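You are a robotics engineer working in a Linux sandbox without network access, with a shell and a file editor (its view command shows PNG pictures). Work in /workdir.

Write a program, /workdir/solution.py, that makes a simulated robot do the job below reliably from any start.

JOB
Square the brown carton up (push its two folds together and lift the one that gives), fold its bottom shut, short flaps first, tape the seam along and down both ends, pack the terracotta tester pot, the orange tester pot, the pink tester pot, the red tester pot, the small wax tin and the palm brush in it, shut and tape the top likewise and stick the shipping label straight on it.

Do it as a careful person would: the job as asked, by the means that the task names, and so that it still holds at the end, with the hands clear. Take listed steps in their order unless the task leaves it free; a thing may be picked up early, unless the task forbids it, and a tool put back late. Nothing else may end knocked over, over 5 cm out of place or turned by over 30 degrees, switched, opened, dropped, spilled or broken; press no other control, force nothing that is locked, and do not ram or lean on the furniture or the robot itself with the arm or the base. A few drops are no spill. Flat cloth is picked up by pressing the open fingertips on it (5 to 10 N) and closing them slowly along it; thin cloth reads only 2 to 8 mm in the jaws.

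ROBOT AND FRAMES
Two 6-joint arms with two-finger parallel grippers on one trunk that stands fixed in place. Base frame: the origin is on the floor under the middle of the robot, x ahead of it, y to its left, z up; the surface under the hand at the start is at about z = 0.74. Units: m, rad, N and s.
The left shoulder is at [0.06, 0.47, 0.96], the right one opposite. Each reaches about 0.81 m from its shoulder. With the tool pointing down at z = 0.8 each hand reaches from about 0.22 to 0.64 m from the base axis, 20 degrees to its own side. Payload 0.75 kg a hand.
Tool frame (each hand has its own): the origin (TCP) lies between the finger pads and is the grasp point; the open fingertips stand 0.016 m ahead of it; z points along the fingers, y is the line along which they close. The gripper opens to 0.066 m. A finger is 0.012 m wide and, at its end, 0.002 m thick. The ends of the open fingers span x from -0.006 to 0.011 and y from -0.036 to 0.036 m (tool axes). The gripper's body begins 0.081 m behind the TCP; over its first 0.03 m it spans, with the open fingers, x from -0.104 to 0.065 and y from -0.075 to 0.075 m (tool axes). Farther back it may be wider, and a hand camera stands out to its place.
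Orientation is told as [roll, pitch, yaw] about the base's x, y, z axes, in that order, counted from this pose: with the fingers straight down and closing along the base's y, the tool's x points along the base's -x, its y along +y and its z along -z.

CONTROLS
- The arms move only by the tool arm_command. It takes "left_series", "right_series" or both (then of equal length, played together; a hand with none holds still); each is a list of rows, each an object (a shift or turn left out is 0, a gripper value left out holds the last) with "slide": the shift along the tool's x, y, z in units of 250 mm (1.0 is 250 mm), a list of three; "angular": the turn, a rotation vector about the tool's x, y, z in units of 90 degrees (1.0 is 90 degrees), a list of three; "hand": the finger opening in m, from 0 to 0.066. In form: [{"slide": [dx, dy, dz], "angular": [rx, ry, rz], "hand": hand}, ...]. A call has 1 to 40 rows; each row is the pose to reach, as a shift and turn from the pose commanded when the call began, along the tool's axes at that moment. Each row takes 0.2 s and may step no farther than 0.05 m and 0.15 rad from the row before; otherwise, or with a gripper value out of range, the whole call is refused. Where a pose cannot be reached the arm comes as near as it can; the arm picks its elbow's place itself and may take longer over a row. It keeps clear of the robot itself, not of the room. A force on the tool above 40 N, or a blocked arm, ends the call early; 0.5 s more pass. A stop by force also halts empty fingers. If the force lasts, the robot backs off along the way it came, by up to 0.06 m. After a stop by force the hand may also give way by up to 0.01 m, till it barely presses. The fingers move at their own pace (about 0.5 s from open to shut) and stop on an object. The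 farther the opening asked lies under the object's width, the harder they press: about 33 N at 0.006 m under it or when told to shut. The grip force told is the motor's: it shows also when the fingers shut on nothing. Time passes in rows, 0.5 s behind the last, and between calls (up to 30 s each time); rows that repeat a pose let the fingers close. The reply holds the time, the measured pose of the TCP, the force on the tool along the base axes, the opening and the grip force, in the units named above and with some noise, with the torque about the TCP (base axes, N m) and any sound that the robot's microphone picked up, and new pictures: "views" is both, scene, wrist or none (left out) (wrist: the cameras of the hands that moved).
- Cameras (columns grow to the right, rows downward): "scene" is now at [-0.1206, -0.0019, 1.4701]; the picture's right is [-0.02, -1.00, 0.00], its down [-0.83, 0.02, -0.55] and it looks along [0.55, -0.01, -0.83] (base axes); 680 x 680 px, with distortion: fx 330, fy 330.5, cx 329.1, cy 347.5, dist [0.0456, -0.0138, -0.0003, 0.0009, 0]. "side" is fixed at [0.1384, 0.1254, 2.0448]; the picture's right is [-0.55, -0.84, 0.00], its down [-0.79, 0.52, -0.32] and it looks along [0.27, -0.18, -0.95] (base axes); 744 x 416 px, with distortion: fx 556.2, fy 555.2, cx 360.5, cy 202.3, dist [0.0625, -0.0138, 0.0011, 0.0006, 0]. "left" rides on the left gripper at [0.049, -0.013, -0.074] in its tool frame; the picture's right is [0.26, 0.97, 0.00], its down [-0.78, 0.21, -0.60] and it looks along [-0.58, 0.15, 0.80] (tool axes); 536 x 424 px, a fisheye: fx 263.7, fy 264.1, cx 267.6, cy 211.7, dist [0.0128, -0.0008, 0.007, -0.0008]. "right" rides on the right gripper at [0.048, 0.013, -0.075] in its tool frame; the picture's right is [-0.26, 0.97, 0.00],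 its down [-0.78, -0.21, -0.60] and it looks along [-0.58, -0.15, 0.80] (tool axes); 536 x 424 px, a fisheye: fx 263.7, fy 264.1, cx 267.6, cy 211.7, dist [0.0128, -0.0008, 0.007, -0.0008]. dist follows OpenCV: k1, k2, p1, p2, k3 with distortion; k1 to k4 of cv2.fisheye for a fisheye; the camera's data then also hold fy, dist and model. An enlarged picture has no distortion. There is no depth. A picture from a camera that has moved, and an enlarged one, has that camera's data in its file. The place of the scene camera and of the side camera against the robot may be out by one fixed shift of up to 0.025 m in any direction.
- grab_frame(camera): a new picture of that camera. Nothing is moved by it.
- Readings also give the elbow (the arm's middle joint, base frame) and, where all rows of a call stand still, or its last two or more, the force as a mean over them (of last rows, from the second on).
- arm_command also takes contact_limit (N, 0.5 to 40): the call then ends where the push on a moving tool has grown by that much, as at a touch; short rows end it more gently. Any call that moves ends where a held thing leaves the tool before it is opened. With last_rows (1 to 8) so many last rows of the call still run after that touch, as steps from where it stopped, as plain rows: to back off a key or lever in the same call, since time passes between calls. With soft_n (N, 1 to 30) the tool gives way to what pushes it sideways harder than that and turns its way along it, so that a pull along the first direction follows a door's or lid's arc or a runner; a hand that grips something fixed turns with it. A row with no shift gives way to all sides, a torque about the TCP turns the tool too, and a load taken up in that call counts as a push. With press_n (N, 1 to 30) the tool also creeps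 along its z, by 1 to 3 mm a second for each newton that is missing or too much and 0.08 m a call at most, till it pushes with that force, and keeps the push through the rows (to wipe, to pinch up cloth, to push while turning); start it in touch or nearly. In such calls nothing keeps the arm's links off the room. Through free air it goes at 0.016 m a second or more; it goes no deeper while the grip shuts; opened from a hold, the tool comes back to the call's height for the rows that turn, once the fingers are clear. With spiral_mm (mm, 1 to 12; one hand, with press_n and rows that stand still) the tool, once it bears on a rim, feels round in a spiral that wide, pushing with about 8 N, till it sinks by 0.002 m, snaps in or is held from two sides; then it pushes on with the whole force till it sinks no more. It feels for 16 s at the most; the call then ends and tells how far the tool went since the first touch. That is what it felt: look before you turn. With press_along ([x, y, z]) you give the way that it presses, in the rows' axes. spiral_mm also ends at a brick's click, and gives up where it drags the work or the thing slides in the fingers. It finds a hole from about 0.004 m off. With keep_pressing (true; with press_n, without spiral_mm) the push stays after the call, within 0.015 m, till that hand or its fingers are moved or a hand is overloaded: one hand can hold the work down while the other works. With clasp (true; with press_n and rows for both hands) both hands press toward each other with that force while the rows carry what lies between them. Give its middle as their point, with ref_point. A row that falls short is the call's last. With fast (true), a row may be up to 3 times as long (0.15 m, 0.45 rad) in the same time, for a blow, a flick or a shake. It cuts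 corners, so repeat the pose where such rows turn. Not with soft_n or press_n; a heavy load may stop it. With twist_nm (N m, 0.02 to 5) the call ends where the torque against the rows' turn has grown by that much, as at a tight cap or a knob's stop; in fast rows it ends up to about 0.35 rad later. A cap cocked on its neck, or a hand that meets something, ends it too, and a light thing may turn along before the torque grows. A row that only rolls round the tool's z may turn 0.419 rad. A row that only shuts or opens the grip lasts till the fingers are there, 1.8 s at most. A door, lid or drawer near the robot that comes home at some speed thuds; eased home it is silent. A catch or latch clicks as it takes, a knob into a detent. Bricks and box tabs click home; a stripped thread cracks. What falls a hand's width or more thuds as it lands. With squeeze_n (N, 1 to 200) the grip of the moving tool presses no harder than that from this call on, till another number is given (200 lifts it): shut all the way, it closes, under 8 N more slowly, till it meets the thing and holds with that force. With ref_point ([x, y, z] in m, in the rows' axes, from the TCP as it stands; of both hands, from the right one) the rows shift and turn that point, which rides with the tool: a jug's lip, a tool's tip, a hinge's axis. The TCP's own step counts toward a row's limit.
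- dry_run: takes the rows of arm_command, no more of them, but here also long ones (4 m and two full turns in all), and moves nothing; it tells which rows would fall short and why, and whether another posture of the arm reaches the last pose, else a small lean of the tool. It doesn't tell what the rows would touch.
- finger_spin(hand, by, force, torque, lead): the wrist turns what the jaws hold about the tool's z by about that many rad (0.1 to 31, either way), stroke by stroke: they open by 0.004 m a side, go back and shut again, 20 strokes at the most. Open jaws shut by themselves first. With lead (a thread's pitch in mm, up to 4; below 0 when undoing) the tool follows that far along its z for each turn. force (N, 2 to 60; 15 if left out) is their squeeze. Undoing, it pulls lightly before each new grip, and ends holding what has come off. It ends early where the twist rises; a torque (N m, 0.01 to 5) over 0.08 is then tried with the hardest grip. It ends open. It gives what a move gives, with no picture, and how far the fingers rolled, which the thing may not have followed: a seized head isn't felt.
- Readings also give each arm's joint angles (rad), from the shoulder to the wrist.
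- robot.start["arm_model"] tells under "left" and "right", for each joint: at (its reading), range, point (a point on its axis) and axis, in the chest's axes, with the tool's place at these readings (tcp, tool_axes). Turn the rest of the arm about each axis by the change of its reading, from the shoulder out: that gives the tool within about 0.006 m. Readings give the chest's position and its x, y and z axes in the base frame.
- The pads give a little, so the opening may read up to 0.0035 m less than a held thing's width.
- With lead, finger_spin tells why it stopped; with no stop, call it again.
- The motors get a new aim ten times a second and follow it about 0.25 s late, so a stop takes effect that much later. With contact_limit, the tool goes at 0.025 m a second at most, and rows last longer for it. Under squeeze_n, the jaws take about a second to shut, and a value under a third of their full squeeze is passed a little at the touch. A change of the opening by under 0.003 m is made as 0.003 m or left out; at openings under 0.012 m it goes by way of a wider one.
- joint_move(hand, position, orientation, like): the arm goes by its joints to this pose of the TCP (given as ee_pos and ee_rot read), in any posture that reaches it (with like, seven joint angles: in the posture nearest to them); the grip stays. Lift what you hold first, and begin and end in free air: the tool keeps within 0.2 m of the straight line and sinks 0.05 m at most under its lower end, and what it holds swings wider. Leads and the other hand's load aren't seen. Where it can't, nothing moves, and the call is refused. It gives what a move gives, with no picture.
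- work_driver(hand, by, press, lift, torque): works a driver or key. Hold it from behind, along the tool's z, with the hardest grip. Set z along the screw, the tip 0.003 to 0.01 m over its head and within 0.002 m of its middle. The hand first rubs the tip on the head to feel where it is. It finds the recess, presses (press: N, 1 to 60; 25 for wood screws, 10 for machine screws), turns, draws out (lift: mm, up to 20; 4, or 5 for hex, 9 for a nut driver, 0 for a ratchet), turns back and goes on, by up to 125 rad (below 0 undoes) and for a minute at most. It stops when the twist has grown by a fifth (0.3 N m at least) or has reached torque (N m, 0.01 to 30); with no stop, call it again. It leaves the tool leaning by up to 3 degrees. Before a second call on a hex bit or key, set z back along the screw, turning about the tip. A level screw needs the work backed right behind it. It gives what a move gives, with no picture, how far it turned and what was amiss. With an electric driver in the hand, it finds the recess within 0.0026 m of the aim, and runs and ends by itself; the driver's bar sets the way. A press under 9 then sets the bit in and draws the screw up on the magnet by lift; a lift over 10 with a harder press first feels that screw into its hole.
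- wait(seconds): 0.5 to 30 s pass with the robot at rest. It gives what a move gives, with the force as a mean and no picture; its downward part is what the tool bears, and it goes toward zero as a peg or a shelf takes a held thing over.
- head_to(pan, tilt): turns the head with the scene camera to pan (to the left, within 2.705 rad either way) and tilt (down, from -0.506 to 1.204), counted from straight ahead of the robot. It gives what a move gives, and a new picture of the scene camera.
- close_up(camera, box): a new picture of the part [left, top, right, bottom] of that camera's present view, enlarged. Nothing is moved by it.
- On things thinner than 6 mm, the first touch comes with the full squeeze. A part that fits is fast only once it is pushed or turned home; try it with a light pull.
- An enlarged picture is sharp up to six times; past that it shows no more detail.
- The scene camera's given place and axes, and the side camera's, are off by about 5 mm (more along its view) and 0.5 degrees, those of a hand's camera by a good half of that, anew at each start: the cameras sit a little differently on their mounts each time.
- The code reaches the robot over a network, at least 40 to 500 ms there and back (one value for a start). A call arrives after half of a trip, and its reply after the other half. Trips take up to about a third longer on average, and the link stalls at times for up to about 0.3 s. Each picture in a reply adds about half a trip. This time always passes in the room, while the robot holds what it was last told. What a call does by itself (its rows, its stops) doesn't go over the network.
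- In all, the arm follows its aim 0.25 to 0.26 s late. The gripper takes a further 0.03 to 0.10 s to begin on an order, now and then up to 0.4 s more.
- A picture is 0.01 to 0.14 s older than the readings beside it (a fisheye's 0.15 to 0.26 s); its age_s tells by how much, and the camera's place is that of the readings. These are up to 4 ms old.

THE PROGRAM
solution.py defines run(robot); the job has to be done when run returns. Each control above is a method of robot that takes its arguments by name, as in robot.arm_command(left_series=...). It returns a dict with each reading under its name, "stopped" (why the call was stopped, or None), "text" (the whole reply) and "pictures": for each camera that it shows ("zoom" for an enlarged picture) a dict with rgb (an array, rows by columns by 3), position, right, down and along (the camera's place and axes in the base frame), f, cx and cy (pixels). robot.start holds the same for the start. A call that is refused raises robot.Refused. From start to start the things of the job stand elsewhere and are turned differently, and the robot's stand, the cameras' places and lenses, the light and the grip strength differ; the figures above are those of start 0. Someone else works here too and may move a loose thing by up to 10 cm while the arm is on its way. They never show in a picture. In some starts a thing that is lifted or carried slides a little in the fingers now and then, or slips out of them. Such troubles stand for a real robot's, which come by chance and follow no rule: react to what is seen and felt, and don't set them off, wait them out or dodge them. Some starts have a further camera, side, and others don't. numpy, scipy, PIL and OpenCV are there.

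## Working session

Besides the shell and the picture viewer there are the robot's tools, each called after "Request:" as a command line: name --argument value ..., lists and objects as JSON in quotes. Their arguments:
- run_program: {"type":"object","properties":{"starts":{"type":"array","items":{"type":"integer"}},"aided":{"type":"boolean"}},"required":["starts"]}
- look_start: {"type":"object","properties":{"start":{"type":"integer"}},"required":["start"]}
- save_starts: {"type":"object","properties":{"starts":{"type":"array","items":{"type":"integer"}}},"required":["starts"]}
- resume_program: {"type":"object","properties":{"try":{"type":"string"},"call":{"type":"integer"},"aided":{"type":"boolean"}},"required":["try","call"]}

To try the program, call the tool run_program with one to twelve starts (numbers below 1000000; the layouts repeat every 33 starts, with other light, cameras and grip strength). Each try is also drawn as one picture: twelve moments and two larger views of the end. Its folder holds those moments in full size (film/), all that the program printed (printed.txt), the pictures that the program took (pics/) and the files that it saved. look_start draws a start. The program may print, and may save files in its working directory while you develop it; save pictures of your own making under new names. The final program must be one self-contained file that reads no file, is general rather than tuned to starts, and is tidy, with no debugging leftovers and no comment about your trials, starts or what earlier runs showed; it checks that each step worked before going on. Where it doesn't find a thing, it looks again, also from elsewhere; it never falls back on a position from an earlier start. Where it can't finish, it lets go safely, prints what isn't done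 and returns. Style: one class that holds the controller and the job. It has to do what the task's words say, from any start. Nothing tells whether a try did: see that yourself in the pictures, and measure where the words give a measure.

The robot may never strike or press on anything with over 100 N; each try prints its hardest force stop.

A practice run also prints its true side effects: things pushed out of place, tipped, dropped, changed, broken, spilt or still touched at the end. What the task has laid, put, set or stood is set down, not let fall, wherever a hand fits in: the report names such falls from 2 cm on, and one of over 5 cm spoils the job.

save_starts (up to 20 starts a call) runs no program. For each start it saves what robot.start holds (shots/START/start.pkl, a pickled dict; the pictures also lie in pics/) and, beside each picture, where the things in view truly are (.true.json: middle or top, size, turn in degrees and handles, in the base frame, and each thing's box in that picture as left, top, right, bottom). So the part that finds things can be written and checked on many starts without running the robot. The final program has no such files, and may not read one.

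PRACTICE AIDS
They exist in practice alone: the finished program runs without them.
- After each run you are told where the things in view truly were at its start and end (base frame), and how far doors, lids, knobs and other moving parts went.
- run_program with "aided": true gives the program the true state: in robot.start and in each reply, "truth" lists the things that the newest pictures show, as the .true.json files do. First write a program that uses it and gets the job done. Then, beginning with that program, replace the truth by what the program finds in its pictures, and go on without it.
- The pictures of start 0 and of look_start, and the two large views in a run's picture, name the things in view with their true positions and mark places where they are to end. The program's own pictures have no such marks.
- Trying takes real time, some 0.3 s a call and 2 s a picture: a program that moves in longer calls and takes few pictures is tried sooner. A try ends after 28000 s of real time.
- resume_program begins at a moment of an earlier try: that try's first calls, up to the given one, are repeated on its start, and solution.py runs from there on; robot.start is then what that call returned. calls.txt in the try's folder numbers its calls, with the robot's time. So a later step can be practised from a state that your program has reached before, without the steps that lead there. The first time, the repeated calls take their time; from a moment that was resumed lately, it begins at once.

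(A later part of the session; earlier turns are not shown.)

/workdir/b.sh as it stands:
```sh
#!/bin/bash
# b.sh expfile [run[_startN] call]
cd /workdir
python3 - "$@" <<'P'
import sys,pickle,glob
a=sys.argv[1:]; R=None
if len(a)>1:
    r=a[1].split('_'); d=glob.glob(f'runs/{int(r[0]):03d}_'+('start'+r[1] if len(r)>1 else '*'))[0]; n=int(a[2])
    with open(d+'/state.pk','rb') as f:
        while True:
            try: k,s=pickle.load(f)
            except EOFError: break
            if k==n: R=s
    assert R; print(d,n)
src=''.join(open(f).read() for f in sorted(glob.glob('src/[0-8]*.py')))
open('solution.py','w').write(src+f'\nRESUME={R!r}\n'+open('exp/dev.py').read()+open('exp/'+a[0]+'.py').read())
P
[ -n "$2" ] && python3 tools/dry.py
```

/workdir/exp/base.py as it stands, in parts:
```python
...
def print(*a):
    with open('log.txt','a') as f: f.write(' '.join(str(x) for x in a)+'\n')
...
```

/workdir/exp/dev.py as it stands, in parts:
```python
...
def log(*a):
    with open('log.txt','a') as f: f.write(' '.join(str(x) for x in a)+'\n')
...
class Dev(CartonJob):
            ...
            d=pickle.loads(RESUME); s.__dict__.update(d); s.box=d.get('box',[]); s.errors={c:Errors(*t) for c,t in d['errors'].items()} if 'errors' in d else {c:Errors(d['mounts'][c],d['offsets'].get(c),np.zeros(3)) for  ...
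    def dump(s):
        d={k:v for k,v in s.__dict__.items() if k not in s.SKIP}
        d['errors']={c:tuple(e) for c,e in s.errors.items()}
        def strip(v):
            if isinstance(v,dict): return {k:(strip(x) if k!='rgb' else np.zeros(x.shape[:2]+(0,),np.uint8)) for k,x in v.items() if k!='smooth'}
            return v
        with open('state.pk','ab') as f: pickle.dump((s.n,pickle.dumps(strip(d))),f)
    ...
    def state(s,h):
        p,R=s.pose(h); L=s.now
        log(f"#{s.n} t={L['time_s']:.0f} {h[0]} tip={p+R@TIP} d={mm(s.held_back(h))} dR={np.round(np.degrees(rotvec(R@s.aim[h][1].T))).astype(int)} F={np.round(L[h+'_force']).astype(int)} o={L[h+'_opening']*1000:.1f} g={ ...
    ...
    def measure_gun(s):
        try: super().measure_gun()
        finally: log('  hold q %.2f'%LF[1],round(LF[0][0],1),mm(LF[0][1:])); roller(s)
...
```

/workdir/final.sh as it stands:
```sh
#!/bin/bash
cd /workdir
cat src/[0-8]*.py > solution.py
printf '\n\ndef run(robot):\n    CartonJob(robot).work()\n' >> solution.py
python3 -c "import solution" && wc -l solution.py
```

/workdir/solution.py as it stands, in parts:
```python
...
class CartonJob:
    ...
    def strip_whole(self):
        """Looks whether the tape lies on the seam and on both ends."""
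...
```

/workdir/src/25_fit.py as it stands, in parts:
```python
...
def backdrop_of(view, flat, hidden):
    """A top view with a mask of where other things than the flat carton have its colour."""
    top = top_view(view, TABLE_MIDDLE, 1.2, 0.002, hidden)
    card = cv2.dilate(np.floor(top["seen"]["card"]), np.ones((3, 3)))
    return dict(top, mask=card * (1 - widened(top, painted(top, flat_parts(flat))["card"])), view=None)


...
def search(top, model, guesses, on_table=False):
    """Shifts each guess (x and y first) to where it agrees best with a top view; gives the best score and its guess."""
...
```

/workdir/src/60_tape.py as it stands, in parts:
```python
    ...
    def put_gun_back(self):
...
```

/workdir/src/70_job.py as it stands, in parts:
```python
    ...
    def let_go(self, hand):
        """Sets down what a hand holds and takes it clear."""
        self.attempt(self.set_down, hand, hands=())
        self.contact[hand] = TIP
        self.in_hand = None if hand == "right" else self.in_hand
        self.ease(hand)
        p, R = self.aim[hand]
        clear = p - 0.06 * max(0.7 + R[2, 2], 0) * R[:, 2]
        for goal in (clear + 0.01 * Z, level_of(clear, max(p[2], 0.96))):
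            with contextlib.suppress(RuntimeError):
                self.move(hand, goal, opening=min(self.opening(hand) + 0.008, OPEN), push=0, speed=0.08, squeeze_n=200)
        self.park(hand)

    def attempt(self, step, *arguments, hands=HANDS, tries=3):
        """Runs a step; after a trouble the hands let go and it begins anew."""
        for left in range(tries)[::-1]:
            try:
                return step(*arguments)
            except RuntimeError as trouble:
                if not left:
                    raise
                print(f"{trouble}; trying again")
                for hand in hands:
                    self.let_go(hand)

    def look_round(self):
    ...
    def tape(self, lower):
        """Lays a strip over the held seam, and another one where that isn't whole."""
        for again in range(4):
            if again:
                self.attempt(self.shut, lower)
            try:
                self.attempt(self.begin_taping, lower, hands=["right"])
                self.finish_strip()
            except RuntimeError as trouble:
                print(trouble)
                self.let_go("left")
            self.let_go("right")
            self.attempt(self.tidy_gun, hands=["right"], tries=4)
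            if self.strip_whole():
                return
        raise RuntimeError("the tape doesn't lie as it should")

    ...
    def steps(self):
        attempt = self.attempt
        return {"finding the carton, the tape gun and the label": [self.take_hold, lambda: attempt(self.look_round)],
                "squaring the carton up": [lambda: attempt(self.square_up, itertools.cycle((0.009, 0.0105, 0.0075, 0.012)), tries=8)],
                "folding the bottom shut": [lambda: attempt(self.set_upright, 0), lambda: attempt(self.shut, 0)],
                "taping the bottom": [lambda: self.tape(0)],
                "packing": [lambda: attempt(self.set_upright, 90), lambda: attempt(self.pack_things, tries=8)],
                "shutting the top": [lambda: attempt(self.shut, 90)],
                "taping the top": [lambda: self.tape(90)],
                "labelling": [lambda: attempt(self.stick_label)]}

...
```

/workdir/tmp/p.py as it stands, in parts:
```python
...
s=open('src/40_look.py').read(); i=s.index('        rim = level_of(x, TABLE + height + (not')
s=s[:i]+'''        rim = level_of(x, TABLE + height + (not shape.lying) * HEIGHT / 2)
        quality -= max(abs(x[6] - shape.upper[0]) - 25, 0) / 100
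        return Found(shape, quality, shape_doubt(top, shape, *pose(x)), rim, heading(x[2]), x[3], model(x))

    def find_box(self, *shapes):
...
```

View /workdir/runs/149_start14/film.png

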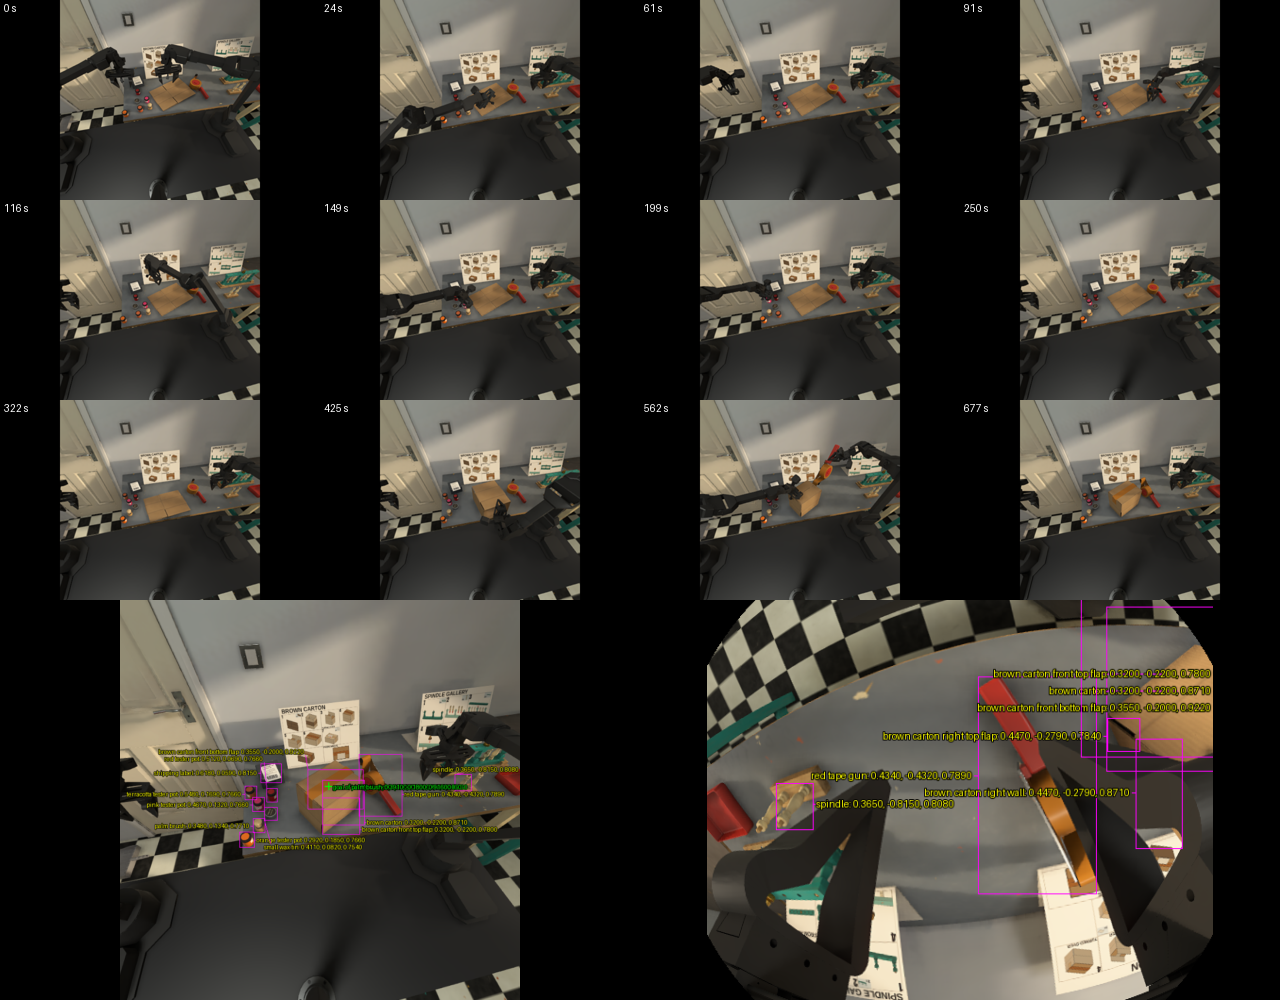

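```bash
cd /workdir && cat > tmp/g.py <<'E'
import re,glob,os
tot=0
for f in sorted(glob.glob('runs/1[0-4]*/log.txt')):
    L=open(f).read().split('\n'); full=any('flat [' in l for l in L[:6]); tot+=sum('> start_strip' in l for l in L)
    step=''
    for i,l in enumerate(L):
        m=re.search(r'> (\w+)',l)
        if m: step=m[1]
        if ('left the tool' in l or 'thud' in l) and l.startswith('   #') and step in('take_gun','start_strip','finish_strip','put_gun_back','let_go'):
            if 'thud' in l and 'left the tool' in L[i-1]: continue
            g=next((re.search(r'red tape gun (\[.*?\]) y(\S+) t(\S+)',x) for x in L[i:] if 'red tape gun' in x),None)
            print(f.split('/')[1],'F' if full else 'r',step,l.strip()[:48],g and g.groups())
print(tot)
E
python3 tmp/g.py
```

```text
102_start1 F put_gun_back #430 ['stopped in row 14 (right hand): the held  None
102_start13 F put_gun_back #410 ['stopped in row 6 (right hand): the held t None
106_start13 r put_gun_back #399 ['stopped in row 7 (right hand): the held t None
128_start4 F take_gun #851 ['stopped in row 9 (right hand): the held t ('[0.552, -0.522, 0.769]', '8.0', '0')
139_start14 F take_gun #257 ['stopped in row 7 (right hand): the held t None
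139_start16 F take_gun #694 ['stopped in row 5 (right hand): the held t ('[0.533, -0.506, 0.769]', '17.0', '0')
139_start16 F start_strip #818 ['stopped in row 9 (right hand): the held t None
139_start4 F take_gun #213 ['stopped in row 9 (right hand): the held t None
142_start14 r take_gun #258 ['stopped in row 7 (right hand): the held t ('[0.483, -0.518, 0.769]', '6.0', '0')
148_start16 F take_gun #158 ['stopped in row 7 (right hand): the held t ('[0.529, -0.503, 0.769]', '15.0', '0')
149_start14 r put_gun_back #307 ['stopped in row 9 (right hand): the held t None
92
```

```bash
cd /workdir && cat > exp/e101.py <<'E'
def script(b):
    b.state('right')
    try: b.measure_gun()
    except RuntimeError as e: log(e)
    b.state('right')
    b.put_gun_back(); log('done')
E
sed -n '/^def roller/,/^def /p' exp/dev.py | cut -c1-220; ./b.sh e101 149_14 303
```

```text
def roller(b):
    p,R=b.pose('right'); G=R@b.in_hand[1].T; r=p-G@b.in_hand[0]
    A=np.array([b.axis,np.cross(Z,b.axis),Z]); t=b.T.get('red tape gun'); s=''
    if t and t.get('handles'):
        def res(v):
            H=G@Rotation.from_rotvec(v).as_matrix()
            return np.r_[(H@vec(-.0935,-.018,0)-(vec(*t['handles'][0])-t['centre']))/.0005,(np.degrees(np.arccos(H[2,2]))-t['tilt'])/.3,wrap(bearing(H[:,0])-t['yaw'])*np.hypot(*H[:2,0])/.3,v/.2]
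        H=G@Rotation.from_rotvec(least_squares(res,np.zeros(3)).x).as_matrix(); tr=t["centre"]+H@vec(.142,-.050,0); b.true_hand=(H.T@(p-tr),H.T@R)
        s=f"true {mm(A@(tr-b.rim))} ax {np.round(np.degrees((A@H[:,2])[[0,2]])).astype(int)} lean {np.degrees(np.arctan2(-(A@H)[0,0],-(A@H)[2,0])):.0f} rot {np.round(np.degrees(rotvec(G.T@H))).astype(int)}"
    F=[v for k,v in b.T.items() if k.endswith(' flap') and abs(v['pivot'][2]-b.rim[2])<.02]
    e=[mm((vec(*v['pivot'])-b.rim)@b.axis-np.sign((vec(*v['pivot'])-b.rim)@b.axis)*SHORT_HINGE*(abs(vec(*v['axis'])@b.axis)<.5)) for v in F]
    log(f'  #{b.n}',mm(A@(r-b.rim)),s,'F',np.round(A@b.now['right_force']).astype(int),'box',e and int(np.mean(e)),'o%.1f'%(b.opening('right')*1e3),*b.heard[getattr(b,'hn',0):]); b.hn=len(b.heard)
def fixgun(b):
runs/149_start14 303
DRY t=22 ok
```

Request:
resume_program --try "149_start14" --call 303 --aided true

```text
start 14: the program ran to its end; ended at 666 s after 12 calls; force stops 0; side effects: none; picture: runs/150_start14/film.png
truly, at the start (base frame, m): brown carton middle [0.433, -0.185, 0.742], turned -69.0 degrees; terracotta tester pot middle [0.317, 0.06, 0.766], turned 131.0 degrees; brown carton inside top [0.391, -0.201, 0.823], turned -69.0 degrees; orange tester pot middle [0.292, 0.185, 0.766], turned 35.0 degrees; pink tester pot middle [0.403, -0.006, 0.766], turned -156.0 degrees; red tester pot middle [0.512, 0.069, 0.766], turned 18.0 degrees; small wax tin middle [0.411, 0.082, 0.754], turned -22.0 degrees; palm brush middle [0.325, -0.023, 0.771], turned 12.0 degrees; shipping label middle [0.618, 0.059, 0.815], turned -78.0 degrees; brown carton left bottom flap middle [0.34, -0.188, 0.748], turned to 0.0 degrees (shut 90.0, open 0.0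); brown carton front bottom flap middle [0.347, -0.217, 0.742], turned to 0.0 degrees (shut 90.0, open 0.0); brown carton left wall middle [0.422, -0.156, 0.748], turned to 2.0 degrees (shut 90.0, open 0.0); brown carton left top flap middle [0.503, -0.125, 0.748], turned to 0.0 degrees (shut 90.0, open 0.0); brown carton front top flap middle [0.518, -0.152, 0.742], turned to 0.0 degrees (shut 90.0, open 0.0); brown carton back bottom flap middle [0.405, -0.367, 0.751], turned to 0.0 degrees (shut 90.0, open 0.0); brown carton back wall middle [0.49, -0.334, 0.751], turned to 178.0 degrees (shut 90.0, open 0.0)
truly, at the end (base frame, m): brown carton middle [0.32, -0.22, 0.871], turned -60.0 degrees; terracotta tester pot middle [0.548, 0.169, 0.766], turned 176.0 degrees; brown carton inside top [0.391, -0.18, 0.916], turned -60.0 degrees; orange tester pot middle [0.292, 0.185, 0.766], turned 35.0 degrees; pink tester pot middle [0.467, 0.132, 0.766], turned -135.0 degrees; red tester pot middle [0.512, 0.069, 0.766], turned 18.0 degrees; small wax tin middle [0.411, 0.082, 0.754], turned -22.0 degrees; palm brush middle [0.348, 0.134, 0.771], turned 16.0 degrees; shipping label middle [0.618, 0.059, 0.815], turned -78.0 degrees; red tape gun middle [0.475, -0.519, 0.769], turned 5.0 degrees; brown carton right wall middle [0.447, -0.279, 0.871], turned to 88.4 degrees (shut 90.0, open 0.0); brown carton right bottom flap middle [0.428, -0.243, 0.918], turned to 89.9 degrees (shut 90.0, open 0.0); brown carton right top flap middle [0.447, -0.279, 0.784], turned to 0.0 degrees (shut 90.0, open 0.0); spindle middle [0.365, -0.815, 0.808], turned -90.0 degrees; brown carton front bottom flap middle [0.355, -0.2, 0.922], turned to 90.2 degrees (shut 90.0, open 0.0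); spindle middle [0.365, -0.875, 0.808], turned -90.0 degrees
truly, parts that move: brown carton left bottom flap turns from 90 (shut) to 0 (open) degrees: 0 at the start, 0 to 90 on the way, 89.9 at the end; brown carton front bottom flap turns from 90 (shut) to 0 (open) degrees: 0 at the start, 0 to 90.3 on the way, 90.2 at the end; brown carton left wall turns from 90 (shut) to 0 (open) degrees: 2 at the start, 2 to 88.4 on the way, 88.4 at the end; brown carton left top flap turns from 90 (shut) to 0 (open) degrees: 0 at the start, 0 to 0 on the way, 0 at the end; brown carton front top flap turns from 90 (shut) to 0 (open) degrees: 0 at the start, 0 to 1.2 on the way, 1.2 at the end; brown carton back bottom flap turns from 90 (shut) to 0 (open) degrees: 0 at the start, 0 to 90.3 on the way, 90.2 at the end; brown carton back wall turns from 90 (shut) to 0 (open) degrees: 178 at the start, 91.6 to 178 on the way, 91.6 at the end; brown carton right bottom flap turns from 90 (shut) to 0 (open) degrees: 90 at the start, 89.9 to 90 on the way, 89.9 at the end
```

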